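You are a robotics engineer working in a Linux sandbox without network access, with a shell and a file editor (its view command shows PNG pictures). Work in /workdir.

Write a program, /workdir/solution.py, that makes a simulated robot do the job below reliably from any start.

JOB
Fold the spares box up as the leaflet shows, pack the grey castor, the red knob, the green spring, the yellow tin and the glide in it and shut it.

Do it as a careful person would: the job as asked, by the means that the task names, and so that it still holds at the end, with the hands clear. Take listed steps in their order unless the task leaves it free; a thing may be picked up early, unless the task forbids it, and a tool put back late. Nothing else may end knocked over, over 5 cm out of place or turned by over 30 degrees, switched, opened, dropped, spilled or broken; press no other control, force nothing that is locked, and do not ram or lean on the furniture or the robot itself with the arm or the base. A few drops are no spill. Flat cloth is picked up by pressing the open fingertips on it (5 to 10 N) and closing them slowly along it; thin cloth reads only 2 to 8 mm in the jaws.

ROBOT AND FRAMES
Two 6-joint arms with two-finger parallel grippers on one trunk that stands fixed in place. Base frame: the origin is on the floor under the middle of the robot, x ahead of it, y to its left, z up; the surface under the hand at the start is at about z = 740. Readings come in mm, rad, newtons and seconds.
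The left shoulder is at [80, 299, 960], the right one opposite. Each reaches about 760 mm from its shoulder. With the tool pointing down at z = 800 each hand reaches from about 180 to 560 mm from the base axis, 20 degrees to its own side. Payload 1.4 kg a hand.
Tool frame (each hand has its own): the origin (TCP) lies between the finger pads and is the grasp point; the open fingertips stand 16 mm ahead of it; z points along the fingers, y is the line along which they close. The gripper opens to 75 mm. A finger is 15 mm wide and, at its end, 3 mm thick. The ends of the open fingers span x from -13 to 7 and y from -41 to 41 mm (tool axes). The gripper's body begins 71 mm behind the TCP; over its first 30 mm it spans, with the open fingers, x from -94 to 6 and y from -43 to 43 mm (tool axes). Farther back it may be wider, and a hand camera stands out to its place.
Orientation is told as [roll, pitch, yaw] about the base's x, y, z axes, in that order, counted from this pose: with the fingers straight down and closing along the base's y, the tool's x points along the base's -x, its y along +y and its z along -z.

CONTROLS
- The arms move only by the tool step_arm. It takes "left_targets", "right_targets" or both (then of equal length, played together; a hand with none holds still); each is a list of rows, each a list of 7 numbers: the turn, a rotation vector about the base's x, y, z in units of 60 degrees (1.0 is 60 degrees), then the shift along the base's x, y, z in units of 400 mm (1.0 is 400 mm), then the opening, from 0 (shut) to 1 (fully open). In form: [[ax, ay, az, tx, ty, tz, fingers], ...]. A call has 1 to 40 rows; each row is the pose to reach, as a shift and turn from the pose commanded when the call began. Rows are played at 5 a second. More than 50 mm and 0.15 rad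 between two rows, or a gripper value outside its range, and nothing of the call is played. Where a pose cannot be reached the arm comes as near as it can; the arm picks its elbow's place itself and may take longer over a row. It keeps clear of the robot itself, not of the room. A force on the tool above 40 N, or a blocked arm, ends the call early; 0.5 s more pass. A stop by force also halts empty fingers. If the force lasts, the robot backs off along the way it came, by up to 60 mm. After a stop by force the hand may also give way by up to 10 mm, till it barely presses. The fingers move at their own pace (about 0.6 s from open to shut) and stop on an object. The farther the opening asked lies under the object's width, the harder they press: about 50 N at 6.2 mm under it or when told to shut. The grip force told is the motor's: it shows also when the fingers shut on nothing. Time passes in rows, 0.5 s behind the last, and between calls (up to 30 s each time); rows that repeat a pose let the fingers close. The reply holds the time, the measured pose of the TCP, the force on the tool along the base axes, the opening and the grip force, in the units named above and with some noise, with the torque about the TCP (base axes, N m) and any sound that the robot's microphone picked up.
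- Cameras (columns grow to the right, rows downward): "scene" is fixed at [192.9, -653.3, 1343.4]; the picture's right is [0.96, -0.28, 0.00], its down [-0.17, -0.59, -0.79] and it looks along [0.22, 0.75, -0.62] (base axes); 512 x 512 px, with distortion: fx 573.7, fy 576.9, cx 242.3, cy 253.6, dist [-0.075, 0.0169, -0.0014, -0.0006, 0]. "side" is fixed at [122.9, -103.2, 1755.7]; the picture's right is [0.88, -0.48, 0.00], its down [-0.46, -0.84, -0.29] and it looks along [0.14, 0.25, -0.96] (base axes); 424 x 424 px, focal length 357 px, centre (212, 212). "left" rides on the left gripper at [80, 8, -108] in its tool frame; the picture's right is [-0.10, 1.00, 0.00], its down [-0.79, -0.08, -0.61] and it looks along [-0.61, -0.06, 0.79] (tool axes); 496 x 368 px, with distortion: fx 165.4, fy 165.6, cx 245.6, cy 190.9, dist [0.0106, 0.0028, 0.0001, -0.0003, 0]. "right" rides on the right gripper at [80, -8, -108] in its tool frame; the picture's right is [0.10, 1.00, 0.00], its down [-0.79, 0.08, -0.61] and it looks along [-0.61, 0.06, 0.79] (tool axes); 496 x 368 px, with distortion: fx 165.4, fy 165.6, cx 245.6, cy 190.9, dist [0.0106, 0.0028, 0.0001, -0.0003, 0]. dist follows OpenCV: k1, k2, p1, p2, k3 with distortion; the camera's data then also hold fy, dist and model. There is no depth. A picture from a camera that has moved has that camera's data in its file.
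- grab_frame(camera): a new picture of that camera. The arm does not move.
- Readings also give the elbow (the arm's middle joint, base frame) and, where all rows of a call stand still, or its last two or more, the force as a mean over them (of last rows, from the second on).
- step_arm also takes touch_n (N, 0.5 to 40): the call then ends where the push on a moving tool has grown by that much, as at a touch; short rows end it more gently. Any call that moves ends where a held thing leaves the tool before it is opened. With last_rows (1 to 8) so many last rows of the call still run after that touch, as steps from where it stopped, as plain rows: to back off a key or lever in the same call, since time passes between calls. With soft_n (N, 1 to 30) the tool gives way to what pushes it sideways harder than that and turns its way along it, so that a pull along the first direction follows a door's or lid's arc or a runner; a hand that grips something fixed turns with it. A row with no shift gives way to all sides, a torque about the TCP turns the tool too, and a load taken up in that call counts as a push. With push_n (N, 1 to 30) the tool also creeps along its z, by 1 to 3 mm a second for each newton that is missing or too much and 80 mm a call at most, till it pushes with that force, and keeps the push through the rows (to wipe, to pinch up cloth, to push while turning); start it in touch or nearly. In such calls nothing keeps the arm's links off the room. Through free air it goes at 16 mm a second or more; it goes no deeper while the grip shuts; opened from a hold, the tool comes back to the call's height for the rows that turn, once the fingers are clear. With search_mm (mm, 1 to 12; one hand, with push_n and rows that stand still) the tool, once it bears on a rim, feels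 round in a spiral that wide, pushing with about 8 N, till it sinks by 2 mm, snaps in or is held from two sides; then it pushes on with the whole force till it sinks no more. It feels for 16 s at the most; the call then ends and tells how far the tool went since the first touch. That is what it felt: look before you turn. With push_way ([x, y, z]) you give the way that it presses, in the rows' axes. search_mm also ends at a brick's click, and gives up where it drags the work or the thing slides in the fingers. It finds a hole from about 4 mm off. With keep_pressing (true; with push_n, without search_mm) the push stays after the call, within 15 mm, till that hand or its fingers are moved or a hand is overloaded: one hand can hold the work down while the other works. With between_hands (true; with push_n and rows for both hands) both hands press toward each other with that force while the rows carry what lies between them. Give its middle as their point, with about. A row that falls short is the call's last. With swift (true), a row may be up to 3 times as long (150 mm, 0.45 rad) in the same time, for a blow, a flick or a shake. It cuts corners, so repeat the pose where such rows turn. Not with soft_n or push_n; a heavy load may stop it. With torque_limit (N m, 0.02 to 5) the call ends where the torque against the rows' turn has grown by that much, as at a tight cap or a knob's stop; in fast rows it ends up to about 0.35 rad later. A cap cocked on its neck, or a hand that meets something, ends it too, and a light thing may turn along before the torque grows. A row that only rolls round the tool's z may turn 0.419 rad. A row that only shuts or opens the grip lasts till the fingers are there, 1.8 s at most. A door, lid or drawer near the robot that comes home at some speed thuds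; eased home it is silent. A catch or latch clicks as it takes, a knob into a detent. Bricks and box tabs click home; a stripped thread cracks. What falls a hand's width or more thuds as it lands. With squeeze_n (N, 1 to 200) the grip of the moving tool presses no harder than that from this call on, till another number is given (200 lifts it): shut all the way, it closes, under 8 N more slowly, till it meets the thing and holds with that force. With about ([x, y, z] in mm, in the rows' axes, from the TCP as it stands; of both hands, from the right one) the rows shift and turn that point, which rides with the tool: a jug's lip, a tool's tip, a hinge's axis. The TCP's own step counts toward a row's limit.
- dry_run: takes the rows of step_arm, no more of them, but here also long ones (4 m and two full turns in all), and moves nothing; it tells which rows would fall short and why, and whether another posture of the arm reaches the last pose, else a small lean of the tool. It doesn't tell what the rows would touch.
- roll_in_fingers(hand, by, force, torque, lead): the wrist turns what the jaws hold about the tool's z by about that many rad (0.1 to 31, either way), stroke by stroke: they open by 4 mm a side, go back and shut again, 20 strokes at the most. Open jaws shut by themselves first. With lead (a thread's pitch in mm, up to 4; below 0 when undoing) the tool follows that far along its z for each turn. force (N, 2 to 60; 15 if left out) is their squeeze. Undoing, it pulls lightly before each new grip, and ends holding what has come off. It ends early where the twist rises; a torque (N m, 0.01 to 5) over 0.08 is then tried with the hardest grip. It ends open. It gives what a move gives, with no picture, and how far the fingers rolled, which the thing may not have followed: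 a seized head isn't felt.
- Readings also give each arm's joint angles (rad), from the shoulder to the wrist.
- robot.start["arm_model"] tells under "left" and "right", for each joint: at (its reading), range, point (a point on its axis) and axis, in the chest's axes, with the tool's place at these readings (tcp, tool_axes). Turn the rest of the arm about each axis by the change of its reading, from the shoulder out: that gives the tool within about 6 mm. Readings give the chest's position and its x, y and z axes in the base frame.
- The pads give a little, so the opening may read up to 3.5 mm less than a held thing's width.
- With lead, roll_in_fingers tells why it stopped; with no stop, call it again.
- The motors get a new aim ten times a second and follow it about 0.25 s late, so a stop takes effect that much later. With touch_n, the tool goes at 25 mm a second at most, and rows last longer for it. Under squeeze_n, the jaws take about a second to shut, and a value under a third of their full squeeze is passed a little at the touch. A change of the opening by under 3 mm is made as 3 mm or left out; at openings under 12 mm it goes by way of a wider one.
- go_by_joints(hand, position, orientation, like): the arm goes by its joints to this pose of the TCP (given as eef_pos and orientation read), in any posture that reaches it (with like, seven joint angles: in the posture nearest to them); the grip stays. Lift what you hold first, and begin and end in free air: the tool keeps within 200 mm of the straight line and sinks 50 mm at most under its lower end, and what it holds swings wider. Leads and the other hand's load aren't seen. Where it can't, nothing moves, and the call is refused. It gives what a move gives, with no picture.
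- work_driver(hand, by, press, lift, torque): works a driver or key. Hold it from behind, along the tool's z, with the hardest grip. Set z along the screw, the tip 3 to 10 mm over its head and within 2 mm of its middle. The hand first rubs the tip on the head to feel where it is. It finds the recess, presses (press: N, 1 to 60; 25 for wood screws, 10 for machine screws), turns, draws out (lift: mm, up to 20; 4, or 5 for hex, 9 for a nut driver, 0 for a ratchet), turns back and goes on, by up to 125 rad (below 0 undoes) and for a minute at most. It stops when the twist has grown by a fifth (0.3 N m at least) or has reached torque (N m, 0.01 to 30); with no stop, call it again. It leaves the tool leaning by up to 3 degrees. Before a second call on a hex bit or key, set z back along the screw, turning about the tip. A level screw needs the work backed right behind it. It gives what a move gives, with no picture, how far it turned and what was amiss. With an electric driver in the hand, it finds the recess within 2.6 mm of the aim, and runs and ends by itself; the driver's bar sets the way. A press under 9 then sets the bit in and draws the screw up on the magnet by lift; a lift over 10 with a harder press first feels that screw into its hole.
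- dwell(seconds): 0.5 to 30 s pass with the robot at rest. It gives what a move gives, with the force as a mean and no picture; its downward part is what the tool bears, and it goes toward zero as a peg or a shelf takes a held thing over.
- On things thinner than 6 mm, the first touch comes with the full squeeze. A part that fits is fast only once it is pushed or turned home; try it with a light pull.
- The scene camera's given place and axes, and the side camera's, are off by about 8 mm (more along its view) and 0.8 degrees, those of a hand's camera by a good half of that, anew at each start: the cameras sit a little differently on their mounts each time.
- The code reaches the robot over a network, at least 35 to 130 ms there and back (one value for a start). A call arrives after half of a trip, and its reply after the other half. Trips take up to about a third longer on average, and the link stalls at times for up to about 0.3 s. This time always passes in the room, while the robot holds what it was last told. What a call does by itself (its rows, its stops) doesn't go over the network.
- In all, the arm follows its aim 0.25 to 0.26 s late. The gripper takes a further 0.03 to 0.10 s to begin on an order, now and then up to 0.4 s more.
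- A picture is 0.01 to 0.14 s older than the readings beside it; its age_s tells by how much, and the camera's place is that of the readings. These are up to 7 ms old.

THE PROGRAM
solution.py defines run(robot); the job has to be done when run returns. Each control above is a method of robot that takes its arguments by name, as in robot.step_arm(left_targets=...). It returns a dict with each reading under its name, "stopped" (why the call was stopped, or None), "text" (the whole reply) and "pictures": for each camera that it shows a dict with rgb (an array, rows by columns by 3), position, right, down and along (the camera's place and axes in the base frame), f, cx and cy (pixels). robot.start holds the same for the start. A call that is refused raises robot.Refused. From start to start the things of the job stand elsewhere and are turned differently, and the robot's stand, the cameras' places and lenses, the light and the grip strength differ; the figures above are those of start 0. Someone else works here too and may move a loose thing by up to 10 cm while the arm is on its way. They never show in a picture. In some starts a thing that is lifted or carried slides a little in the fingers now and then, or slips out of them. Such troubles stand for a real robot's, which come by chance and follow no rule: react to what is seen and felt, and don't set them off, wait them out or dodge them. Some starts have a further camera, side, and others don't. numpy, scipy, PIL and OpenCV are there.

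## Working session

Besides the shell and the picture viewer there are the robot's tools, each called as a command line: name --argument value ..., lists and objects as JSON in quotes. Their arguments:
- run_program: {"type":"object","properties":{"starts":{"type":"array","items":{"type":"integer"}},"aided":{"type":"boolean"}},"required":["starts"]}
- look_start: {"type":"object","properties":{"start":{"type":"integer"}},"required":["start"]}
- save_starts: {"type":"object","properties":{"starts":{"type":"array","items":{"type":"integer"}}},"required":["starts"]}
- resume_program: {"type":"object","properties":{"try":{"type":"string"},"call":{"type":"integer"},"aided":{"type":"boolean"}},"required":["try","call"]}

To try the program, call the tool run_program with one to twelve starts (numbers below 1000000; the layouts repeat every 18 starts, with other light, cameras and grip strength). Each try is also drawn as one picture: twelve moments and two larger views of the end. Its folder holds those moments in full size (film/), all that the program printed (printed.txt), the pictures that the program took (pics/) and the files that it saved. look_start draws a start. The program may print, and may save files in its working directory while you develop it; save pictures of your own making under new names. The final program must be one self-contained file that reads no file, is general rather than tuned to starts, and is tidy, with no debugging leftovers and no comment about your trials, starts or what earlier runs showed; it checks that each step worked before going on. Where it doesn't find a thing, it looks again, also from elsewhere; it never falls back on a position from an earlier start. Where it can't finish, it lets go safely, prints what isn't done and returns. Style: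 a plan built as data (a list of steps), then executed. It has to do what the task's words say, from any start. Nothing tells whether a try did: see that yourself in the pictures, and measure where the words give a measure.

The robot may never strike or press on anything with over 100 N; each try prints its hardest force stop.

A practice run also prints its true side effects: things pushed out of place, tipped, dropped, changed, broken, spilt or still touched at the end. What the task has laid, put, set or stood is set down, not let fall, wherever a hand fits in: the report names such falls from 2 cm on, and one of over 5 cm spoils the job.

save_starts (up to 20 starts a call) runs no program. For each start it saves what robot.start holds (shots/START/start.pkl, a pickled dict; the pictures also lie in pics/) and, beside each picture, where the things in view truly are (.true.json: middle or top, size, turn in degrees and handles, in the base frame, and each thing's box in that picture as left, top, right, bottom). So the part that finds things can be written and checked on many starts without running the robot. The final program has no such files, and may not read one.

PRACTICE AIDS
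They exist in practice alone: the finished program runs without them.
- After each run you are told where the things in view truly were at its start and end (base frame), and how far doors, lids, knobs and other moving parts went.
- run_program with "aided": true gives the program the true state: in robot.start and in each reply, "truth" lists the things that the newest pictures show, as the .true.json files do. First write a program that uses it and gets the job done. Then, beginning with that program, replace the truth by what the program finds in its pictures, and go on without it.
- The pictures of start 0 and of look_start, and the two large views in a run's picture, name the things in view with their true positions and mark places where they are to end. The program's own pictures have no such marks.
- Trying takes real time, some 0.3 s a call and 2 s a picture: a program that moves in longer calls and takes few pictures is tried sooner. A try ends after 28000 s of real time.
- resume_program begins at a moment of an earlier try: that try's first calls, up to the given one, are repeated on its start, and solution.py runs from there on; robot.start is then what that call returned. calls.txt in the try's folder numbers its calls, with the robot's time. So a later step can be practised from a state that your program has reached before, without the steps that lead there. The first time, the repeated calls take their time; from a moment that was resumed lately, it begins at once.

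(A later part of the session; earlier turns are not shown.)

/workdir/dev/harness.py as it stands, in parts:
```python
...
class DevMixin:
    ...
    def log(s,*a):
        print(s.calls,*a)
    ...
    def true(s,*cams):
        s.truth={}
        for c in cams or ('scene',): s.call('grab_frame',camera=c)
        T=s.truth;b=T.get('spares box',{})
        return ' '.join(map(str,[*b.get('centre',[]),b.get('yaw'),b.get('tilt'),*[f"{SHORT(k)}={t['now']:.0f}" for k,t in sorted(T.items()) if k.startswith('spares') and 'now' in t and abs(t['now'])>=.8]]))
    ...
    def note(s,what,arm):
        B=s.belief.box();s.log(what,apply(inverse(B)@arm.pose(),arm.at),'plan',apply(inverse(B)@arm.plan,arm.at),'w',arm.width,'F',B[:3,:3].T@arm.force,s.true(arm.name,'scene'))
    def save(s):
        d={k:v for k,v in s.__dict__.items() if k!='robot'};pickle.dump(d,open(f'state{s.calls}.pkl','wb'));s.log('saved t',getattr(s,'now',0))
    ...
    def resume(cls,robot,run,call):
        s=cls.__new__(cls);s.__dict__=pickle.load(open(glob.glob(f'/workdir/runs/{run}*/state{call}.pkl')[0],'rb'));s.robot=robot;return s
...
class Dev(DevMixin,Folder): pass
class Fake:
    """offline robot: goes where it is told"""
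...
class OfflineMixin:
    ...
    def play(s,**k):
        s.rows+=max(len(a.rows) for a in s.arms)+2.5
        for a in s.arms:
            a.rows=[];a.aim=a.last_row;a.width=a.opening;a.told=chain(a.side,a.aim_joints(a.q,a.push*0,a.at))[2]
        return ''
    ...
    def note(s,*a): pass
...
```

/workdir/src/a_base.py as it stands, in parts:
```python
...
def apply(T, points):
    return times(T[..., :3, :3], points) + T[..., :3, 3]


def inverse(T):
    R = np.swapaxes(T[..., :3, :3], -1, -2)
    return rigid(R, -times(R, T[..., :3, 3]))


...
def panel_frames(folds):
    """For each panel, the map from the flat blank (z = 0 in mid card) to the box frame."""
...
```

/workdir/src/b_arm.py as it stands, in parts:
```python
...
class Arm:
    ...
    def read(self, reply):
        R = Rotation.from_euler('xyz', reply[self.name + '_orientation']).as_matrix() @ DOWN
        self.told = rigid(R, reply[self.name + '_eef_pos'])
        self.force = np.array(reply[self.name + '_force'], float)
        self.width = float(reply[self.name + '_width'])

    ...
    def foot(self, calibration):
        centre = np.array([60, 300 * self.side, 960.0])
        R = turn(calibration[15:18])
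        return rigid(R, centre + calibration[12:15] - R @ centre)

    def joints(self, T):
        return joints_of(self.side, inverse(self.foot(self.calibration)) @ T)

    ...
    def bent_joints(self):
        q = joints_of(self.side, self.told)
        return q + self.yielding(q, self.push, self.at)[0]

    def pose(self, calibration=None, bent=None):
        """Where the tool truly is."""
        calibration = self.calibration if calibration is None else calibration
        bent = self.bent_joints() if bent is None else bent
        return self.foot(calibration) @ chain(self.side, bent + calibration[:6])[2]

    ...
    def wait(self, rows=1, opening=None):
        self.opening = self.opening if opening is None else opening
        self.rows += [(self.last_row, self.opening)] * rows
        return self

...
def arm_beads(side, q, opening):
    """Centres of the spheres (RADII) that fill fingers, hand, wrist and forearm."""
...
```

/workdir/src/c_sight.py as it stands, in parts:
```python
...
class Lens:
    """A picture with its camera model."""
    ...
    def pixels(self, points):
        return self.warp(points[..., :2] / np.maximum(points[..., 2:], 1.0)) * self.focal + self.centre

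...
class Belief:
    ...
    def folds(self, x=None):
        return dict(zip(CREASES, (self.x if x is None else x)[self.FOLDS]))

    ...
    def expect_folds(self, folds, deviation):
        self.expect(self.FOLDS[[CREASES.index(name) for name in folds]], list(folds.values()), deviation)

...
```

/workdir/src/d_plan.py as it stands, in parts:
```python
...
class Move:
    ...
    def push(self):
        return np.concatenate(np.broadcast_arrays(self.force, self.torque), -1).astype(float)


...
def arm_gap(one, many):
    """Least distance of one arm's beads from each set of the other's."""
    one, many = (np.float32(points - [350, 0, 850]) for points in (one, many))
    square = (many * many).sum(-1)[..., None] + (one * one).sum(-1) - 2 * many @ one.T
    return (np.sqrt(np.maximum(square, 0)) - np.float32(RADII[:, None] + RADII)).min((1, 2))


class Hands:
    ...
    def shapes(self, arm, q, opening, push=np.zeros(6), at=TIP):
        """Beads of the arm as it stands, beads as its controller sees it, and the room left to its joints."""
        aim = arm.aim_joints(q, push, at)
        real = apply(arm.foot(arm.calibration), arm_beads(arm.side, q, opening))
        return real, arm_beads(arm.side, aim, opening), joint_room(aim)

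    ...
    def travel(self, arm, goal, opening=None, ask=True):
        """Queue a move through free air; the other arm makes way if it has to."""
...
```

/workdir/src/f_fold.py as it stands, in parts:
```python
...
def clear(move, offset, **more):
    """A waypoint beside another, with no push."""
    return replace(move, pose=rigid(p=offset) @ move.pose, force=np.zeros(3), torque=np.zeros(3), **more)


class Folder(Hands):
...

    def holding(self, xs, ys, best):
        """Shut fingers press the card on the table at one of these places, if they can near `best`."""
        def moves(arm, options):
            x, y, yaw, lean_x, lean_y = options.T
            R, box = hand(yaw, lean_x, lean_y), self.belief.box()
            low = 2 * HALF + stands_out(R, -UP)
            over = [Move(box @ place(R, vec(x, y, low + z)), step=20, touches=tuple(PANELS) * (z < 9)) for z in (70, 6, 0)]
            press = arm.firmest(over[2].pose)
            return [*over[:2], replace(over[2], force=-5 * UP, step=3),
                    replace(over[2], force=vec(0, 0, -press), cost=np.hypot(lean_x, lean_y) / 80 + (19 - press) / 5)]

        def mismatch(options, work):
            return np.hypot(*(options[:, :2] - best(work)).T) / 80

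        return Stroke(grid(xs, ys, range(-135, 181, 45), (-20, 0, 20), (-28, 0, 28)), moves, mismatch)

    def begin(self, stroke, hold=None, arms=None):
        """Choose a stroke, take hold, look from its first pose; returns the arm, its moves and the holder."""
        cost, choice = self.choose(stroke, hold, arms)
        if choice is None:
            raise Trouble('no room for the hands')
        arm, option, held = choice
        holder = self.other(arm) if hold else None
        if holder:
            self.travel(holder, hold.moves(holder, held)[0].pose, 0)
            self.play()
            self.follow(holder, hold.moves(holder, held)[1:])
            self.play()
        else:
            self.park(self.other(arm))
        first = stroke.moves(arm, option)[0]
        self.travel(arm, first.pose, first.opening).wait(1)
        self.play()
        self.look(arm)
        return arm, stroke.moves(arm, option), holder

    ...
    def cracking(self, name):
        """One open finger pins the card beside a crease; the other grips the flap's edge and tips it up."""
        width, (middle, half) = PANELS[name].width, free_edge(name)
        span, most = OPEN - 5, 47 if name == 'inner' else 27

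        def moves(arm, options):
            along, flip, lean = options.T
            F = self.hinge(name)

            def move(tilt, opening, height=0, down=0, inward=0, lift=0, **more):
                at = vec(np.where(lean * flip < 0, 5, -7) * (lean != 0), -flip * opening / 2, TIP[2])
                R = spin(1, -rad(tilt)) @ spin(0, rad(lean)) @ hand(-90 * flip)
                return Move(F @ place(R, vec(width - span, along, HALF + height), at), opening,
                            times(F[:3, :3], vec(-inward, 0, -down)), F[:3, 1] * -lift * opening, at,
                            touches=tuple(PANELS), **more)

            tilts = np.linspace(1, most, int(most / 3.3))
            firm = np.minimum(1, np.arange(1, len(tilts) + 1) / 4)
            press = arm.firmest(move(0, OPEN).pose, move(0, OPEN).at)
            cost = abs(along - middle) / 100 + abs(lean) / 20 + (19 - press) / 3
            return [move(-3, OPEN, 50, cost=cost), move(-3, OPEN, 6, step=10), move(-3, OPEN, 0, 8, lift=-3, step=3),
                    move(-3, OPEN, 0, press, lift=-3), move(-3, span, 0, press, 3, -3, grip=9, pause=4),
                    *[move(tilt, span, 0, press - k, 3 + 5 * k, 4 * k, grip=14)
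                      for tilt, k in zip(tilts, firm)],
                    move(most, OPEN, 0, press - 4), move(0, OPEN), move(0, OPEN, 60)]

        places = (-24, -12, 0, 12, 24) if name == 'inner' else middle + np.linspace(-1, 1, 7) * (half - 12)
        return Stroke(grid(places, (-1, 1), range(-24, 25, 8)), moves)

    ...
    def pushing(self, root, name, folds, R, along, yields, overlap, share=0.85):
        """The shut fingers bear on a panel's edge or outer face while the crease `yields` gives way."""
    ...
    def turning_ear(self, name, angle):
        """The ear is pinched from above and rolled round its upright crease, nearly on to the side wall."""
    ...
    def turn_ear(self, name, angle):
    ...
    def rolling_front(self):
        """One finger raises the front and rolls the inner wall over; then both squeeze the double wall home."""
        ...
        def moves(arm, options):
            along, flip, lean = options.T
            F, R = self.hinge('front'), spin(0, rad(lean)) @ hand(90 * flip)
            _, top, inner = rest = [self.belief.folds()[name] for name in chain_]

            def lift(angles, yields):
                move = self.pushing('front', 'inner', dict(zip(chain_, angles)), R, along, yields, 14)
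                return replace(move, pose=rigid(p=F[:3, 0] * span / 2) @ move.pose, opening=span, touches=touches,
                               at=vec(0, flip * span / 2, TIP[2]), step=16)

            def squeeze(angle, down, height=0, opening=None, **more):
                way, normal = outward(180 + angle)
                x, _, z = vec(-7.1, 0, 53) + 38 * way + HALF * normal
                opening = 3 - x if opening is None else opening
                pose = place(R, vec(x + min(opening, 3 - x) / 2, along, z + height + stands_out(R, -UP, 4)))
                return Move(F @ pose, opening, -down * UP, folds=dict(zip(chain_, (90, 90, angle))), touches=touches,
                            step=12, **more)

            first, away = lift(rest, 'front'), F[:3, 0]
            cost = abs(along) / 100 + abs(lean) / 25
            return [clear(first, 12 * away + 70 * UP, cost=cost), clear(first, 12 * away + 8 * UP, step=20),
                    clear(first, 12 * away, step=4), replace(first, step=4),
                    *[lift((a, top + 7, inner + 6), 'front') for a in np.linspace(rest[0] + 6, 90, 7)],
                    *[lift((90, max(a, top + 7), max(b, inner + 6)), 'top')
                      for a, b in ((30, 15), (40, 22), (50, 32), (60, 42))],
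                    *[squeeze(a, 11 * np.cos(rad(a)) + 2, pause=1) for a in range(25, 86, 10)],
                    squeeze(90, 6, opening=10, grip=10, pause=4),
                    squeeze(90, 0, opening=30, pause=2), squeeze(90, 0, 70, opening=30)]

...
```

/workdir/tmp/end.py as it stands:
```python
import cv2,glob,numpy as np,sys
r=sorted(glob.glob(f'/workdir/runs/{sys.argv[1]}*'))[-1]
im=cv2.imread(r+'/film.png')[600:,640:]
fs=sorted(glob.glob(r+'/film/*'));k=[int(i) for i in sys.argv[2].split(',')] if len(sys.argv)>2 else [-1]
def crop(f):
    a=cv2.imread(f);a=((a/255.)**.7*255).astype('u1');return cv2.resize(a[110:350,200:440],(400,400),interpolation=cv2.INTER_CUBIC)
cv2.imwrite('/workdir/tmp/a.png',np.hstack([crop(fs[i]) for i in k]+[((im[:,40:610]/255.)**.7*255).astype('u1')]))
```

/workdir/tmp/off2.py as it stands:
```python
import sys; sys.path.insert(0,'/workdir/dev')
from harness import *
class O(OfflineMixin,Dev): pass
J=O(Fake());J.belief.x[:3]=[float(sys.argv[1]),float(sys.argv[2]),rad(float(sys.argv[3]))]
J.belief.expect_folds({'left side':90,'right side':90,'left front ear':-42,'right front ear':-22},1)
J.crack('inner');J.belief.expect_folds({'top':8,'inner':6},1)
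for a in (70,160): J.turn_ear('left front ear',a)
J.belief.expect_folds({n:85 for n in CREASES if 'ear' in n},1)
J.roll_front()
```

```bash
cd /workdir && cat > tmp/dbg.py <<'E'
import sys; sys.path.insert(0,'/workdir/dev')
from harness import *
class O(OfflineMixin,Dev): pass
J=O.resume(Fake(),'034',125)
J.belief.expect_folds({'right front ear':85},1)
arm,other=J.arms
hold=J.holding((0,),(0,),lambda w:(0,0))
hm=hold.moves(other,np.array([0.,-40,-45,0,28]))[-1]
hs=J.shapes(other,other.joints(hm.pose),0,hm.push())
for m in J.turning_ear('right back ear',162).moves(arm,np.array([44.,-1,0])):
    s=J.shapes(arm,arm.joints(m.pose),m.opening,m.push())
    d=np.linalg.norm(s[0][:,None]-hs[0],axis=-1)-RADII[:,None]-RADII
    i,j=np.unravel_index(d.argmin(),d.shape)
    print(m.folds,round(d.min()),i,j,arm_gap(s[1],hs[1][None]),arm.joints(m.pose))
print(len(FINGER),len(BODY),len(RADII))
E
python tmp/dbg.py; ls runs/034_start4/film; python - <<'E'
import cv2,glob,numpy as np
fs=sorted(glob.glob('/workdir/runs/034_start4/film/*'))
ims=[cv2.imread(fs[i]) for i in (2,8,9)]
print(ims[0].shape)
ims=[cv2.resize(((a/255.)**.6*255).astype('u1')[60:330,110:400],None,fx=1.6,fy=1.6,interpolation=cv2.INTER_CUBIC) for a in ims]
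cv2.imwrite('/workdir/tmp/a.png',np.hstack(ims))
E
```

```text
{'right back ear': np.float64(-24.140824259444216)} 112 53 62 [132.6] [ 0.6  1.   0.9  1.2  1.6 -1.4]
{'right back ear': np.float64(-24.140824259444216)} 99 50 51 [115.] [ 0.6  1.   1.   1.1  1.6 -1.4]
{'right back ear': np.float64(-24.140824259444216)} 99 50 51 [115.] [ 0.6  1.   1.   1.1  1.6 -1.4]
{'right back ear': np.float64(-0.873221227013687)} 90 50 51 [121.2] [ 0.6  1.   1.   1.1  1.6 -1. ]
{'right back ear': np.float64(22.39438180541684)} 88 50 51 [110.5] [ 0.6  1.   1.   1.1  1.6 -0.6]
{'right back ear': np.float64(45.66198483784737)} 95 50 51 [107.8] [ 0.6  1.   1.   1.1  1.6 -0.2]
{'right back ear': np.float64(68.9295878702779)} 103 49 51 [113.8] [0.6 1.  1.  1.1 1.6 0.2]
{'right back ear': np.float64(92.19719090270843)} 81 60 60 [98.9] [0.6 1.  1.  1.1 1.6 0.6]
{'right back ear': np.float64(115.46479393513896)} 38 60 60 [71.] [0.6 1.  1.  1.1 1.6 1. ]
{'right back ear': np.float64(138.73239696756946)} 32 60 59 [63.5] [0.6 1.  1.  1.1 1.6 1.5]
{'right back ear': np.float64(162.0)} 33 60 51 [50.2] [0.6 1.  1.  1.1 1.6 1.9]
{'right back ear': 162} 33 60 51 [50.2] [0.6 1.  1.  1.1 1.6 1.9]
{'right back ear': 127.5} 30 60 60 [69.8] [0.6 1.  1.  1.1 1.6 1.3]
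{'right back ear': 93} 79 60 60 [102.2] [0.6 1.  1.  1.1 1.6 0.7]
{'right back ear': 93} 79 60 60 [102.2] [0.6 1.  1.  1.1 1.6 0.7]
{'right back ear': 93} 94 60 60 [132.] [0.6 1.  0.9 1.2 1.6 0.7]
24 13 71
00_151s.png
01_151s.png
02_160s.png
03_169s.png
04_170s.png
05_185s.png
06_196s.png
07_202s.png
08_216s.png
09_229s.png
10_243s.png
11_243s.png
(400, 640, 3)
```

View /workdir/tmp/a.png

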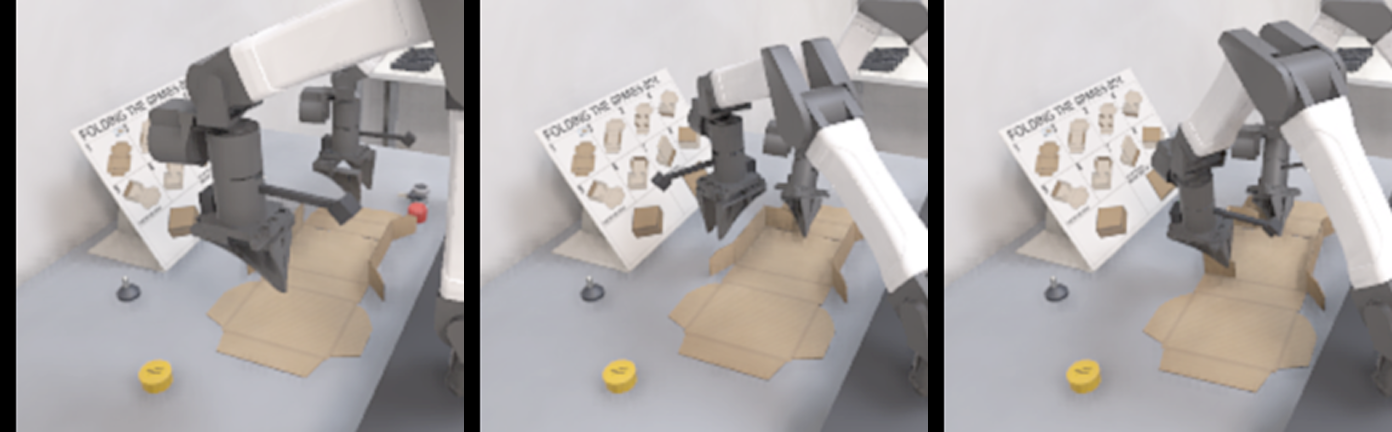

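```bash
cd /workdir && ls runs/034_start4/pics | tr '\n' ' ' && cat > tmp/beads.py <<'E'
import sys,json; sys.path.insert(0,'/workdir/dev')
from harness import *
out=[]
for st,cam in ((0,'scene'),(4,'scene'),(3,'scene'),(0,'side'),(7,'scene'),(9,'scene')):
    S=pickle.load(open(f'shots/{st}/start.pkl','rb'))
    class R: start=S
    J=Dev(R);L=Lens(S['pictures'][cam]);k=3
    im=cv2.resize(((L.image[...,::-1]/255.)**.55*255).astype('u1'),None,fx=k,fy=k,interpolation=cv2.INTER_CUBIC)
    for a in J.arms:
        P=apply(inverse(L.pose),arm_beads(a.side,a.q,75))
        for i,(p,r) in enumerate(zip(P,RADII)):
            if i>=48 or i%24>=19: cv2.circle(im,tuple(((L.pixels(p)+.5)*k).astype(int)),int(r/p[2]*L.focal[0]*k),(0,255,0),1)
    c=(L.pixels(P[54])*k).astype(int);im=cv2.copyMakeBorder(im,400,400,400,400,0)
    out.append(im[c[1]+200:c[1]+700,c[0]+170:c[0]+630])
cv2.imwrite('tmp/a.png',np.vstack([np.hstack(out[:3]),np.hstack(out[3:])]))
E
python tmp/beads.py
```

```text
144_scene.json 144_scene.png 148_right.json 148_right.png 152_left.json 152_left.png 153_right.json 153_right.png 154_scene.json 154_scene.png 159_right.json 159_right.png 163_right.json 163_right.png 164_scene.json 164_scene.png 167_left.json 167_left.png 168_right.json 168_right.png 169_scene.json 169_scene.png 174_left.json 174_left.png 
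```

View /workdir/tmp/a.png

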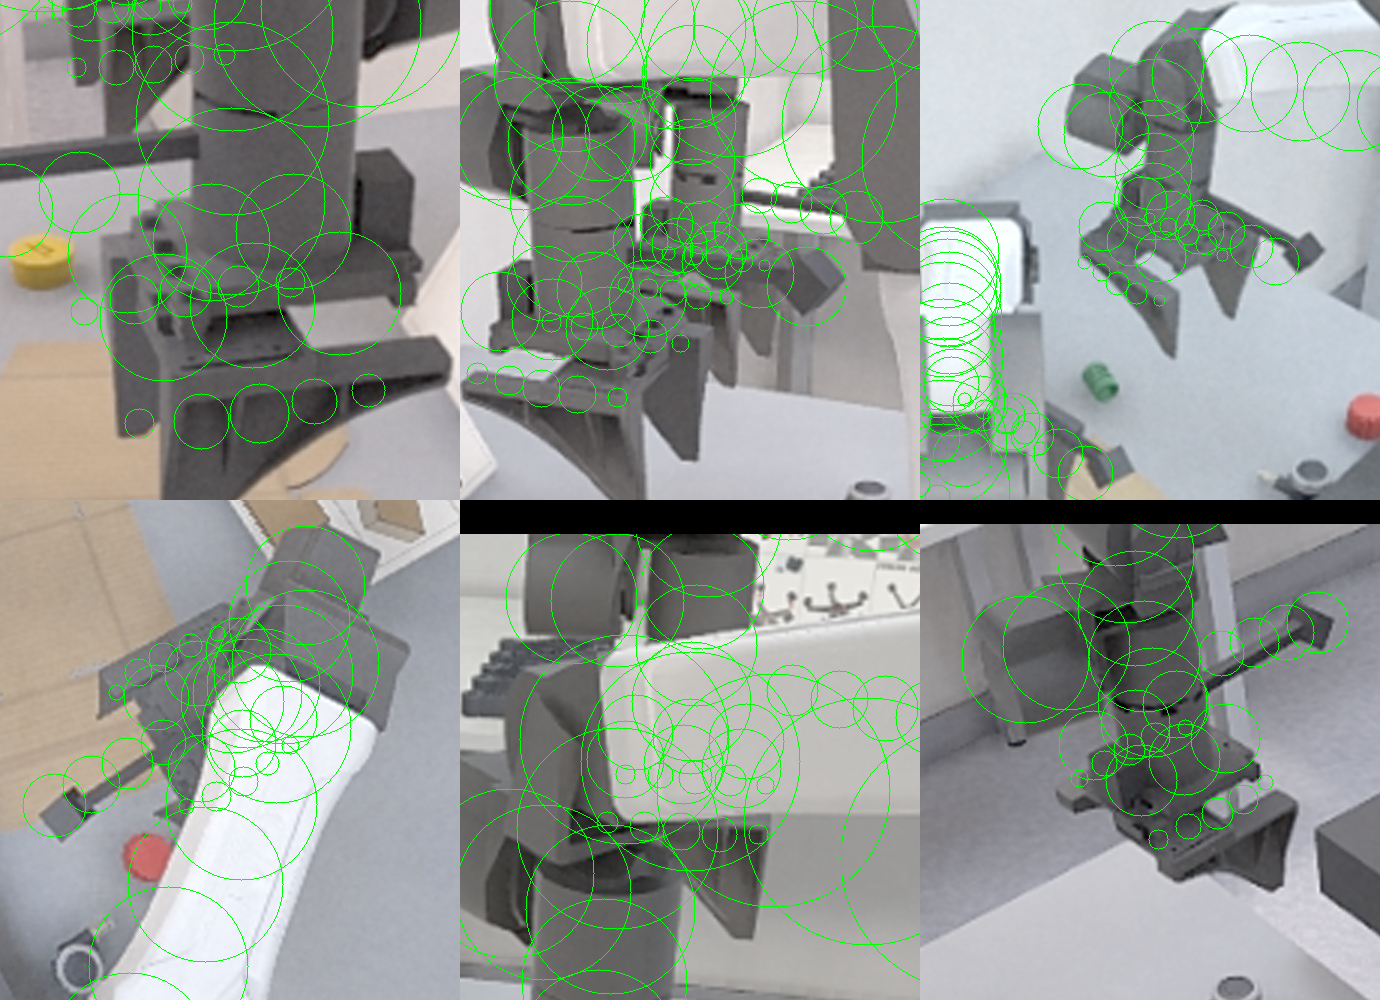

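```bash
cd /workdir && cat >> dev/harness.py <<'E'
class Trace:
    """plays a few moves at a time and prints both hands"""
    every=1;tracing=False;cam='scene'
    def follow(s,arm,moves,holder=None):
        if not s.tracing: return super().follow(arm,moves,holder)
        for k in range(0,len(moves),s.every):
            super().follow(arm,moves[k:k+s.every],holder);s.play(**getattr(s,'opts',{}))
            B=s.belief.box();tip=lambda a:apply(inverse(B)@a.pose(),a.at);bead=lambda a:apply(a.foot(a.calibration),arm_beads(a.side,a.bent_joints()+a.calibration[:6],a.width))
            m=moves[k:k+s.every][-1];o=s.other(arm);I=lambda v:np.round(v).astype(int)
            s.log([round(v) for v in m.folds.values()],I(tip(arm)),I(tip(arm)-apply(inverse(B)@arm.plan,arm.at)),'w%.0f'%arm.width,'F',I(-B[:3,:3].T@arm.force),I(B[:3,:3].T@arm.push[:3]),*(('H',I(tip(o)),I(-B[:3,:3].T@o.force),'g%.0f'%arm_gap(bead(arm),bead(o)[None])[0]) if o.push.any() else ()),s.true(s.cam if s.cam else arm.name).replace('.0',''))
class TDev(Trace,Dev): pass
E
cat > solution.py <<'E'
import sys; sys.path.insert(0,'/workdir/dev')
from harness import *
def run(robot):
    J=TDev.resume(robot,'034',125)
    J.turn_ear('right front ear',162);J.save()
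    hold = J.holding((-50, 0, 50), (-165, -105, -40, 0, 40, 105, 165), lambda work: (0, 0))
    arm, moves, holder = J.begin(J.turning_ear('right back ear', 162), hold)
    J.follow(arm,moves[:5]);J.play();J.tracing=True
    J.follow(arm,moves[5:-4])
E
```

```text
(no output)
```

resume_program --try "034_start4" --call 125 --aided true

```text
start 4: the program crashed; ended at 222 s after 16 calls; force stops 1, the hardest at 40 N; side effects: spares pack is still touched; spares pack right back ear is still touched; picture: runs/035_start4/film.png
truly, at the start (base frame, mm): spares box middle [380.0, -38.0, 741.0], turned 2.0 degrees; grey castor middle [300.0, -300.0, 760.0], turned -85.0 degrees; spares box inside top [380.0, -37.0, 743.0], turned 2.0 degrees; red knob middle [263.0, -222.0, 756.0], turned -17.0 degrees; green spring middle [606.0, -134.0, 753.0], turned 162.0 degrees; yellow tin middle [490.0, 369.0, 751.0], turned 37.0 degrees; glide middle [667.0, 225.0, 760.0], turned 63.0 degrees; spares box wall top middle [386.0, -171.0, 741.0], turned to -0.0 degrees (shut 90.0, open 0.0); spares box front wall middle [384.0, -142.0, 741.0], turned to -0.0 degrees (shut 90.0, open 0.0); spares box inner wall middle [387.0, -201.0, 741.0], turned to -0.0 degrees (shut 90.0, open 0.0); spares box left front ear middle [262.0, -146.0, 741.0], turned to -0.0 degrees (shut 90.0, open 0.0); grey castor wheels middle [277.0, -302.0, 760.0], turned to -0.0 degrees (shut 0.0, open 360.0); spares box right front ear middle [507.0, -136.0, 741.0], turned to -0.0 degrees (shut 90.0, open 0.0); spares box left side middle [257.0, -43.0, 741.0], turned to 0.0 degrees (shut 90.0, open 0.0); spares box left lid wing middle [260.0, 162.0, 741.0], turned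 to 0.0 degrees (shut 90.0, open 0.0); spares box lid middle [373.0, 163.0, 741.0], turned to 0.0 degrees (shut 90.0, open 0.0)
truly, at the end (base frame, mm): spares box middle [386.0, -31.0, 742.0], turned 2.0 degrees; grey castor middle [300.0, -300.0, 760.0], turned -85.0 degrees; spares box inside top [386.0, -30.0, 743.0], turned 2.0 degrees; red knob middle [263.0, -222.0, 756.0], turned -17.0 degrees; green spring middle [606.0, -134.0, 753.0], turned 162.0 degrees; yellow tin middle [490.0, 369.0, 751.0], turned 37.0 degrees; glide middle [667.0, 225.0, 760.0], turned 63.0 degrees; spares box right back ear middle [462.0, 67.0, 769.0], turned to 36.3 degrees (shut 90.0, open 0.0); spares box front wall middle [389.0, -135.0, 742.0], turned to 0.9 degrees (shut 90.0, open 0.0); spares box right front ear middle [455.0, -105.0, 768.0], turned to 85.4 degrees (shut 90.0, open 0.0); spares box back wall middle [383.0, 72.0, 742.0], turned to -0.5 degrees (shut 90.0, open 0.0); spares box wall top middle [390.0, -165.0, 743.0], turned to 7.7 degrees (shut 90.0, open 0.0); spares box left side middle [290.0, -34.0, 769.0], turned to 91.9 degrees (shut 90.0, open 0.0); spares box inner wall middle [390.0, -194.0, 747.0], turned to 0.5 degrees (shut 90.0, open 0.0); spares box left front ear middle [274.0, -130.0, 769.0], turned to -41.4 degrees (shut 90.0, open 0.0); spares box right side middle [482.0, -29.0, 769.0], turned to 90.4 degrees (shut 90.0, open 0.0)
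truly, parts that move: spares box wall top turns from 90 (shut) to 0 (open) degrees: -0 at the start, -0 to 7.7 on the way, 7.7 at the end; spares box front wall turns from 90 (shut) to 0 (open) degrees: -0 at the start, -0.1 to 1 on the way, 0.9 at the end; spares box inner wall turns from 90 (shut) to 0 (open) degrees: -0 at the start, -0 to 0.5 on the way, 0.5 at the end; spares box left front ear turns from 90 (shut) to 0 (open) degrees: -0 at the start, -41.7 to -0 on the way, -41.4 at the end; grey castor wheels turns from 0 (shut) to 360 (open) degrees: -0 at the start, -0 to -0 on the way, -0 at the end; spares box right front ear turns from 90 (shut) to 0 (open) degrees: -0 at the start, -21.3 to 155.6 on the way, 85.4 at the end; spares box left side turns from 90 (shut) to 0 (open) degrees: 0 at the start, 0 to 92.2 on the way, 91.9 at the end; spares box left lid wing turns from 90 (shut) to 0 (open) degrees: 0 at the start, 0 to 0 on the way, 0 at the end
125 choose 1.35 ('right', array([44., -1.,  0.]), array([  0.,  40.,  45.,   0., -28.])) 0.7s
133 turned [ 78.6 -33.7  32.4] plan [ 83.  -31.5  33. ] w 2.4 F [ 3.3 -0.2  0.5] 381.0 -33.0 741.0 2.0 0 Lbe=-41 Lside=92 Rbe=-23 Rfe=156 Rside=90 wall top=8
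135 saved t 201.8
135 choose 1.3 ('left', array([44., -1.,  0.]), array([  0., -40., -45.,   0.,  28.])) 0.9s
141 !! stopped in row 4 (right hand): the force on the tool passed its limit at 40 N (the readings are from after the stop); the commanded pose is now the measured one ['stopped in row 4 (right hand): the force on the tool passed its limit at 40 N (the readings are from after the stop); the commanded pose is now the measured one']
Traceback (most recent call last):
  File "solution.py", line 9, in run
    J.follow(arm,moves[5:-4])
    ~~~~~~~~^^^^^^^^^^^^^^^^^
  File "/workdir/dev/harness.py", line 87, in follow
    super().follow(arm,moves[k:k+s.every],holder);s.play(**getattr(s,'opts',{}))
                                                  ~~~~~~^^^^^^^^^^^^^^^^^^^^^^^^
  File "/workdir/src/d_plan.py", line 90, in play
    raise Trouble(f'a move was cut short: {reply["stopped"] or "out of reach"}')
a_base.Trouble: a move was cut short: stopped in row 4 (right hand): the force on the tool passed its limit at 40 N (the readings are from after the stop); the commanded pose is now the measured one
```

```bash
cd /workdir && cat > solution.py <<'E'
import sys; sys.path.insert(0,'/workdir/dev')
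from harness import *
def run(robot):
    J=TDev.resume(robot,'035',135);J.tracing=True
    hold = J.holding((-50, 0, 50), (-165, -105, -40, 0, 40, 105, 165), lambda work: (0, 0))
    h=J.arms[1];mv=hold.moves(h,np.array([0.,-40,-45,0,28]))
    J.travel(h,mv[0].pose,0);J.play();J.follow(h,mv[1:])
    print(h.q.round(2).tolist(),h.aim[:3,3],h.told[:3,3],h.calibration[:6].round(3).tolist())
    for k in range(2):
        h.go(h.pose(),h.push).wait(1);J.play();J.note('anchored',h)
E
```

```text
(no output)
```

resume_program --try "035_start4" --call 135 --aided true

```text
start 4: the program ran to its end; ended at 212 s after 13 calls; force stops 0; side effects: spares pack is still touched; picture: runs/036_start4/film.png
truly, at the start (base frame, mm): spares box middle [380.0, -38.0, 741.0], turned 2.0 degrees; grey castor middle [300.0, -300.0, 760.0], turned -85.0 degrees; spares box inside top [380.0, -37.0, 743.0], turned 2.0 degrees; red knob middle [263.0, -222.0, 756.0], turned -17.0 degrees; green spring middle [606.0, -134.0, 753.0], turned 162.0 degrees; yellow tin middle [490.0, 369.0, 751.0], turned 37.0 degrees; glide middle [667.0, 225.0, 760.0], turned 63.0 degrees; spares box wall top middle [386.0, -171.0, 741.0], turned to -0.0 degrees (shut 90.0, open 0.0); spares box front wall middle [384.0, -142.0, 741.0], turned to -0.0 degrees (shut 90.0, open 0.0); spares box inner wall middle [387.0, -201.0, 741.0], turned to -0.0 degrees (shut 90.0, open 0.0); spares box left front ear middle [262.0, -146.0, 741.0], turned to -0.0 degrees (shut 90.0, open 0.0); grey castor wheels middle [277.0, -302.0, 760.0], turned to -0.0 degrees (shut 0.0, open 360.0); spares box right front ear middle [507.0, -136.0, 741.0], turned to -0.0 degrees (shut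 90.0, open 0.0); spares box left side middle [257.0, -43.0, 741.0], turned to 0.0 degrees (shut 90.0, open 0.0); spares box left lid wing middle [260.0, 162.0, 741.0], turned to 0.0 degrees (shut 90.0, open 0.0); spares box lid middle [373.0, 163.0, 741.0], turned to 0.0 degrees (shut 90.0, open 0.0)
truly, at the end (base frame, mm): spares box middle [381.0, -33.0, 741.0], turned 2.0 degrees; grey castor middle [300.0, -300.0, 760.0], turned -85.0 degrees; spares box inside top [381.0, -31.0, 743.0], turned 2.0 degrees; red knob middle [263.0, -222.0, 756.0], turned -17.0 degrees; green spring middle [606.0, -134.0, 753.0], turned 162.0 degrees; yellow tin middle [490.0, 369.0, 751.0], turned 37.0 degrees; glide middle [667.0, 225.0, 760.0], turned 63.0 degrees; spares box front wall middle [385.0, -136.0, 742.0], turned to 0.4 degrees (shut 90.0, open 0.0); spares box right front ear middle [452.0, -106.0, 768.0], turned to 85.1 degrees (shut 90.0, open 0.0); spares box wall top middle [386.0, -166.0, 742.0], turned to 7.7 degrees (shut 90.0, open 0.0); spares box back wall middle [377.0, 71.0, 741.0], turned to 0.0 degrees (shut 90.0, open 0.0); spares box left side middle [286.0, -36.0, 768.0], turned to 91.9 degrees (shut 90.0, open 0.0); spares box inner wall middle [388.0, -195.0, 747.0], turned to 0.4 degrees (shut 90.0, open 0.0); spares box left front ear middle [270.0, -132.0, 769.0], turned to -41.5 degrees (shut 90.0, open 0.0); spares box right side middle [478.0, -29.0, 768.0], turned to 89.5 degrees (shut 90.0, open 0.0); spares box left back ear middle [263.0, 58.0, 769.0], turned to -41.4 degrees (shut 90.0, open 0.0)
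truly, parts that move: spares box wall top turns from 90 (shut) to 0 (open) degrees: -0 at the start, -0 to 7.7 on the way, 7.7 at the end; spares box front wall turns from 90 (shut) to 0 (open) degrees: -0 at the start, -0 to 0.4 on the way, 0.4 at the end; spares box inner wall turns from 90 (shut) to 0 (open) degrees: -0 at the start, -0 to 0.4 on the way, 0.4 at the end; spares box left front ear turns from 90 (shut) to 0 (open) degrees: -0 at the start, -41.5 to -0 on the way, -41.5 at the end; grey castor wheels turns from 0 (shut) to 360 (open) degrees: -0 at the start, -0 to -0 on the way, -0 at the end; spares box right front ear turns from 90 (shut) to 0 (open) degrees: -0 at the start, -21.3 to 155.6 on the way, 85.1 at the end; spares box left side turns from 90 (shut) to 0 (open) degrees: 0 at the start, 0 to 92 on the way, 91.9 at the end; spares box left lid wing turns from 90 (shut) to 0 (open) degrees: 0 at the start, 0 to 0 on the way, 0 at the end
138 [] [ -1 -40  16] [-1  0  3] w0 F [ 2  0 -4] [0 0 0] 382 -33 741 2 0 Lbe=-41 Lfe=-42 Lside=92 Rfe=85 Rside=92 wall top=8
140 [] [ -2 -39  17] [-2  1 10] w0 F [  3   3 -13] [ 0  0 -5] 382 -33 741 2 0 Lbe=-41 Lfe=-42 Lside=92 Rfe=85 Rside=92 wall top=8
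142 [] [ -4 -39  16] [-4  1  9] w0 F [  5   3 -29] [  0   0 -19] 382 -33 741 2 0 Lbe=-41 Lfe=-42 Lside=92 Rfe=85 Rside=92 wall top=8
[0.31, 0.79, 1.86, 0.37, 1.1, 1.09] [ 340.1 -113.6  696.6] [377.7 -82.9 758.9] [-0.0, -0.008, 0.001, -0.044, -0.015, 0.037]
145 anchored [ -8.2 -40.9  10.3] plan [ -3.8 -38.7  15.5] w 0.0 F [ 0.6 -0.3 15.1] 381.0 -33.0 741.0 2.0 0 Lbe=-41 Lfe=-42 Lside=92 Rfe=85 Rside=90 wall top=8
148 anchored [ -8.3 -40.8  10.4] plan [ -8.2 -40.9  10.3] w 0.0 F [ 3.  -2.1 20. ] 381.0 -33.0 741.0 2.0 0 Lbe=-41 Lfe=-42 Lside=92 Rfe=85 Rside=90 wall top=8
```

```bash
cd /workdir && python - <<'E'
p='src/f_fold.py';s=open(p).read()
s=s.replace('''    def holding(self, xs''','''    def lying(self):
        """The panels that lie on the table, or nearly."""
        return tuple(name for name, T in panel_frames(self.belief.folds()).items() if T[2, 2] > 0.9)

    def holding(self, xs''')
s=s.replace("touches=tuple(PANELS) * (z < 9)","touches=self.lying() * (z < 9)").replace("touches=tuple(PANELS), **more","touches=lying, **more")
s=s.replace("        span, most = OPEN - 5, 47 if name == 'inner' else 27\n","        span, most, lying = OPEN - 5, 47 if name == 'inner' else 27, self.lying()\n")
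s=s.replace("replace(over[2], force=-5 * UP, step=3),","replace(over[2], force=-11 * UP, step=3, pause=1),")
s=s.replace("""            self.travel(holder, hold.moves(holder, held)[0].pose, 0)
            self.play()
            self.follow(holder, hold.moves(holder, held)[1:])
            self.play()
""","""            *down, press = hold.moves(holder, held)
            self.travel(holder, down[0].pose, 0)
            self.play()
            self.follow(holder, down[1:])
            self.play()
            holder.go(holder.pose(), press.push())
            self.play()
""")
s=s.replace("def lift(angles, yields):\n                move = self.pushing('front', 'inner', dict(zip(chain_, angles)), R, along, yields, 14)",
"def lift(angles, yields='front', overlap=16, share=0.85):\n                move = self.pushing('front', 'inner', dict(zip(chain_, angles)), R, along, yields, overlap, share)")
s=s.replace("""            first, away = lift(rest, 'front'), F[:3, 0]
""","""            first, away = lift(rest), F[:3, 0]
            again = lift((22, top, inner))
""")
s=s.replace("""                    *[lift((a, top + 7, inner + 6), 'front') for a in np.linspace(rest[0] + 6, 90, 7)],
""","""                    *[lift((a, top + 7, inner + 6), overlap=8) for a in (8, 18, 30, 42, 54)],
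                    lift((36, top + 3, inner + 3), overlap=8, share=0.3), clear(lift((22, top, inner), overlap=8), 5 * away),
                    clear(again, 5 * away, step=4), *[lift((a, top + 7, inner + 6)) for a in np.linspace(30, 90, 6)],
""")
open(p,'w').write(s)
E
python tmp/off2.py 381 -38 2
cat > solution.py <<'E'
import sys; sys.path.insert(0,'/workdir/dev')
from harness import *
def run(robot):
    J=TDev.resume(robot,'035',135)
    for n,a in (('right back ear',162),('left front ear',70),('left front ear',162),('left back ear',162)):
        J.turn_ear(n,a)
        J.log('ear',J.true('left','right','scene'))
    J.save()
    hold = J.holding((-50, -25, 0, 25, 50), (15, 35, 55), lambda work: (0, 0))
    arm, moves, holder = J.begin(J.rolling_front(), hold);J.save()
    J.follow(arm,moves[:3]);J.play();J.tracing=True;J.every=2
    J.follow(arm,moves[3:],holder)
E
```

```text
0 choose 0.2 ('right', array([-12.,  -1.,   0.]), None) 0.1s
0 choose 2.44 ('right', array([ 44.,  -1., -16.]), array([  0.,   0.,   0.,   0., -28.])) 1.4s
0 choose 1.28 ('right', array([44.,  1.,  0.]), array([  0.,  40.,   0.,   0., -28.])) 0.6s
0 choose 0.93 ('right', array([0., 1., 0.]), array([  0.,  15.,   0.,   0., -28.])) 0.7s
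```

resume_program --try "035_start4" --call 135 --aided true

```text
start 4: the program crashed; ended at 370 s after 87 calls; force stops 0; side effects: spares pack is still touched; spares pack inner is still touched; picture: runs/037_start4/film.png
truly, at the start (base frame, mm): spares box middle [380.0, -38.0, 741.0], turned 2.0 degrees; grey castor middle [300.0, -300.0, 760.0], turned -85.0 degrees; spares box inside top [380.0, -37.0, 743.0], turned 2.0 degrees; red knob middle [263.0, -222.0, 756.0], turned -17.0 degrees; green spring middle [606.0, -134.0, 753.0], turned 162.0 degrees; yellow tin middle [490.0, 369.0, 751.0], turned 37.0 degrees; glide middle [667.0, 225.0, 760.0], turned 63.0 degrees; spares box wall top middle [386.0, -171.0, 741.0], turned to -0.0 degrees (shut 90.0, open 0.0); spares box front wall middle [384.0, -142.0, 741.0], turned to -0.0 degrees (shut 90.0, open 0.0); spares box inner wall middle [387.0, -201.0, 741.0], turned to -0.0 degrees (shut 90.0, open 0.0); spares box left front ear middle [262.0, -146.0, 741.0], turned to -0.0 degrees (shut 90.0, open 0.0); grey castor wheels middle [277.0, -302.0, 760.0], turned to -0.0 degrees (shut 0.0, open 360.0); spares box right front ear middle [507.0, -136.0, 741.0], turned to -0.0 degrees (shut 90.0, open 0.0); spares box left side middle [257.0, -43.0, 741.0], turned to 0.0 degrees (shut 90.0, open 0.0); spares box left lid wing middle [260.0, 162.0, 741.0], turned to 0.0 degrees (shut 90.0, open 0.0); spares box lid middle [373.0, 163.0, 741.0], turned to 0.0 degrees (shut 90.0, open 0.0)
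truly, at the end (base frame, mm): spares box middle [381.0, -32.0, 741.0], turned 2.0 degrees; grey castor middle [300.0, -300.0, 760.0], turned -85.0 degrees; spares box inside top [381.0, -30.0, 743.0], turned 2.0 degrees; red knob middle [263.0, -222.0, 756.0], turned -17.0 degrees; green spring middle [606.0, -134.0, 753.0], turned 162.0 degrees; yellow tin middle [490.0, 369.0, 751.0], turned 37.0 degrees; glide middle [667.0, 225.0, 760.0], turned 63.0 degrees; spares box front wall middle [384.0, -109.0, 768.0], turned to 89.6 degrees (shut 90.0, open 0.0); spares box inner wall middle [383.0, -101.0, 771.0], turned to 106.3 degrees (shut 90.0, open 0.0); spares box wall top middle [384.0, -106.0, 796.0], turned to 70.0 degrees (shut 90.0, open 0.0); spares box left front ear middle [316.0, -108.0, 768.0], turned to 89.6 degrees (shut 90.0, open 0.0); spares box right front ear middle [451.0, -103.0, 768.0], turned to 89.6 degrees (shut 90.0, open 0.0); spares box left back ear middle [311.0, 40.0, 768.0], turned to 87.3 degrees (shut 90.0, open 0.0); spares box back wall middle [377.0, 71.0, 742.0], turned to 0.2 degrees (shut 90.0, open 0.0); spares box left side middle [284.0, -36.0, 768.0], turned to 90.0 degrees (shut 90.0, open 0.0); spares box right back ear middle [446.0, 54.0, 768.0], turned to 70.2 degrees (shut 90.0, open 0.0)
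truly, parts that move: spares box wall top turns from 90 (shut) to 0 (open) degrees: -0 at the start, -0 to 97 on the way, 70 at the end; spares box front wall turns from 90 (shut) to 0 (open) degrees: -0 at the start, -0 to 90.5 on the way, 89.6 at the end; spares box inner wall turns from 90 (shut) to 0 (open) degrees: -0 at the start, -0 to 106.3 on the way, 106.3 at the end; spares box left front ear turns from 90 (shut) to 0 (open) degrees: -0 at the start, -41.5 to 162.5 on the way, 89.6 at the end; grey castor wheels turns from 0 (shut) to 360 (open) degrees: -0 at the start, -0 to -0 on the way, -0 at the end; spares box right front ear turns from 90 (shut) to 0 (open) degrees: -0 at the start, -0 to 90.1 on the way, 89.6 at the end; spares box left side turns from 90 (shut) to 0 (open) degrees: 0 at the start, 0 to 92 on the way, 90 at the end; spares box left lid wing turns from 90 (shut) to 0 (open) degrees: 0 at the start, 0 to 0.1 on the way, 0.1 at the end
3  1] [0 5 0] H [-6 17  8] [  0  -4 -19] g169 381 -32 741 2 0 front=31 inner=7 Lbe=87 Lfe=86 Lside=90 Rbe=70 Rside=89 wall top=17
209 [54, 12, 10] [  -2 -127   85] [-2  3 -1] w52 F [2 3 3] [0 4 0] H [-6 16  8] [  0  -2 -20] g137 381 -32 741 2 0 front=53 inner=8 Lbe=87 Lfe=87 Lside=89 Rbe=71 Rside=89 wall top=20
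211 [78, 12, 10] [ -2 -79  97] [-2  7  0] w52 F [6 6 0] [ 0  4 -1] H [-6 17  8] [  0  -2 -20] g93 381 -32 741 2 0 front=81 inner=8 Lbe=87 Lfe=89 Lside=89 Rbe=71 Rside=89 wall top=18
213 [90, 30, 15] [ -2 -46  84] [-2  3 -5] w52 F [ 6  5 -3] [ 0  4 -6] H [-6 17  8] [ -1  -2 -20] g58 381 -32 741 2 0 front=90 inner=15 Lbe=87 Lfe=90 Lside=89 Rbe=71 Rfe=90 wall top=40
215 [90, 50, 32] [ -2 -37  53] [ -2  -2 -13] w52 F [ 3  2 -5] [ 0  0 -8] H [-7 16  8] [  0  -1 -20] g39 381 -32 741 2 0 front=90 inner=13 Lbe=87 Lfe=90 Lside=89 Rbe=70 Rfe=90 wall top=86
217 [90, 90, 25] [ -7 -57  17] [ -7   0 -23] w45 F [-1 -1 -4] [  0   0 -12] H [-7 15  8] [  0  -1 -21] g22 381 -32 741 2 0 front=90 inner=38 Lbe=87 Lfe=90 Lside=90 Rbe=69 Rfe=90 wall top=97
219 [90, 90, 45] [ -8 -62   6] [ -8  -1 -22] w38 F [ 2  0 -4] [  0   0 -10] H [-7 15  8] [  2  -2 -20] g24 381 -32 741 2 0 front=88 inner=50 Lbe=87 Lfe=90 Lside=90 Rbe=69 Rfe=90 wall top=96
221 [90, 90, 65] [ -8 -67   6] [ -8  -1 -15] w25 F [-2  0 -4] [ 0  0 -7] H [-7 15  8] [  1  -2 -20] g30 381 -32 741 2 0 front=89 inner=70 Lbe=87 Lfe=90 Lside=90 Rbe=69 Rfe=90 wall top=92
222 !! stopped in row 4 (right hand): the held thing left the tool; the commanded pose is now the measured one ['stopped in row 4 (right hand): the held thing left the tool; the commanded pose is now the measured one']
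Traceback (most recent call last):
  File "solution.py", line 12, in run
    J.follow(arm,moves[3:],holder)
    ~~~~~~~~^^^^^^^^^^^^^^^^^^^^^^
  File "/workdir/dev/harness.py", line 87, in follow
    super().follow(arm,moves[k:k+s.every],holder);s.play(**getattr(s,'opts',{}))
                                                  ~~~~~~^^^^^^^^^^^^^^^^^^^^^^^^
  File "/workdir/src/d_plan.py", line 90, in play
    raise Trouble(f'a move was cut short: {reply["stopped"] or "out of reach"}')
a_base.Trouble: a move was cut short: stopped in row 4 (right hand): the held thing left the tool; the commanded pose is now the measured one
```

```bash
cd /workdir && cut -c1-190 runs/037_start4/printed.txt | head -32; python tmp/end.py 037 -3,-1
```

```text
135 choose 1.45 ('left', array([44., -1.,  0.]), array([  0., -40., -45.,  20.,  28.])) 0.8s
144 turned [78.9 33.6 32. ] plan [83.  31.5 33. ] w 2.4 F [-0.4  2.2  0.5] 381.0 -32.0 741.0 2.0 0 Lfe=-42 Lside=92 Rbe=155 Rfe=85 Rside=90 wall top=8
149 ear 381.0 -32.0 741.0 2.0 0 Lfe=-42 Lside=92 Rbe=85 Rfe=85 Rside=90 wall top=8
149 choose 2.95 ('right', array([ 44.,  -1., -16.]), array([  0.,   0.,   0.,   0., -28.])) 1.3s
157 turned [-55.9 -88.4  31.9] plan [-55.3 -88.3  33. ] w 2.2 F [ 2.4 -0.5  0.7] 381.0 -32.0 741.0 2.0 0 Lfe=69 Lside=88 Rbe=85 Rfe=85 Rside=90 wall top=8
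162 ear 381.0 -32.0 741.0 2.0 0 Lfe=30 Lside=89 Rbe=85 Rfe=85 Rside=90 wall top=8
162 choose 1.67 ('right', array([44.,  1.,  0.]), array([  0., 105.,   0.,   0., -28.])) 0.6s
171 turned [-84.  -34.3  31.8] plan [-83.  -31.5  33. ] w 2.0 F [ 4.2  1.5 -1.5] 381.0 -32.0 741.0 2.0 0 Lbe=-41 Lfe=162 Lside=89 Rbe=85 wall top=8
176 ear 381.0 -32.0 742.0 2.0 0 Lbe=-41 Lfe=86 Lside=89 Rbe=85 Rfe=85 wall top=8
176 choose 3.81 ('right', array([44.,  1.,  8.]), array([ 50., 165.,  90., -20., -28.])) 0.6s
185 turned [-82.3  27.7  32.7] plan [-83.   31.5  33. ] w 2.0 F [4.4 1.6 0.1] 381.0 -32.0 742.0 2.0 0 Lbe=163 Lfe=86 Lside=90 Rbe=85
190 ear 381.0 -32.0 742.0 2.0 0 Lbe=87 Lfe=86 Lside=90 Rbe=85
190 saved t 328.7
190 choose 0.93 ('right', array([0., 1., 0.]), array([  0.,  15.,   0.,   0., -28.])) 0.8s
196 saved t 344.8
199 [8, 12, 10] [  -1 -185   29] [-1  2  0] w52 F [-2  3  3] [0 5 0] H [-6 17  8] [  1  -3 -21] g188 381 -32 741 2 0 front=7 inner=7 Lbe=87 Lfe=86 Lside=90 Rbe=70 Rside=89 wall top=17
201 [30, 12, 10] [  -1 -163   64] [-1  4 -2] w52 F [0 3 2] [0 5 0] H [-6 17  8] [ -1  -3 -20] g168 381 -32 741 2 0 front=23 inner=12 Lbe=87 Lfe=86 Lside=90 Rbe=70 Rside=89 wall top=26
203 [54, 12, 10] [  -1 -126   92] [-1  4 -2] w52 F [0 2 3] [0 4 0] H [-6 17  8] [  1  -3 -20] g138 381 -32 741 2 0 front=50 inner=10 Lbe=87 Lfe=87 Lside=90 Rbe=70 Rside=89 wall top=23
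205 [22, 5, 4] [  -1 -190   42] [-1 -1 -1] w52 F [ 4  2 -1] [0 0 0] H [-7 16  8] [  2  -2 -22] g191 381 -32 741 2 0 front=21 inner=3 Lbe=87 Lfe=86 Lside=90 Rbe=70 Rside=89 wall top=11
207 [30, 12, 10] [  -2 -165   58] [-2  2  0] w52 F [-3  3  1] [0 5 0] H [-6 17  8] [  0  -4 -19] g169 381 -32 741 2 0 front=31 inner=7 Lbe=87 Lfe=86 Lside=90 Rbe=70 Rside=89 wall top=17
209 [54, 12, 10] [  -2 -127   85] [-2  3 -1] w52 F [2 3 3] [0 4 0] H [-6 16  8] [  0  -2 -20] g137 381 -32 741 2 0 front=53 inner=8 Lbe=87 Lfe=87 Lside=89 Rbe=71 Rside=89 wall top=20
211 [78, 12, 10] [ -2 -79  97] [-2  7  0] w52 F [6 6 0] [ 0  4 -1] H [-6 17  8] [  0  -2 -20] g93 381 -32 741 2 0 front=81 inner=8 Lbe=87 Lfe=89 Lside=89 Rbe=71 Rside=89 wall top=18
213 [90, 30, 15] [ -2 -46  84] [-2  3 -5] w52 F [ 6  5 -3] [ 0  4 -6] H [-6 17  8] [ -1  -2 -20] g58 381 -32 741 2 0 front=90 inner=15 Lbe=87 Lfe=90 Lside=89 Rbe=71 Rfe=90 wall top=40
215 [90, 50, 32] [ -2 -37  53] [ -2  -2 -13] w52 F [ 3  2 -5] [ 0  0 -8] H [-7 16  8] [  0  -1 -20] g39 381 -32 741 2 0 front=90 inner=13 Lbe=87 Lfe=90 Lside=89 Rbe=70 Rfe=90 wall top=86
217 [90, 90, 25] [ -7 -57  17] [ -7   0 -23] w45 F [-1 -1 -4] [  0   0 -12] H [-7 15  8] [  0  -1 -21] g22 381 -32 741 2 0 front=90 inner=38 Lbe=87 Lfe=90 Lside=90 Rbe=69 Rfe=90 wall top=97
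219 [90, 90, 45] [ -8 -62   6] [ -8  -1 -22] w38 F [ 2  0 -4] [  0   0 -10] H [-7 15  8] [  2  -2 -20] g24 381 -32 741 2 0 front=88 inner=50 Lbe=87 Lfe=90 Lside=90 Rbe=69 Rfe=90 wall top=96
221 [90, 90, 65] [ -8 -67   6] [ -8  -1 -15] w25 F [-2  0 -4] [ 0  0 -7] H [-7 15  8] [  1  -2 -20] g30 381 -32 741 2 0 front=89 inner=70 Lbe=87 Lfe=90 Lside=90 Rbe=69 Rfe=90 wall top=92
222 !! stopped in row 4 (right hand): the held thing left the tool; the commanded pose is now the measured one ['stopped in row 4 (right hand): the held thing left the tool; the commanded po
Traceback (most recent call last):
```

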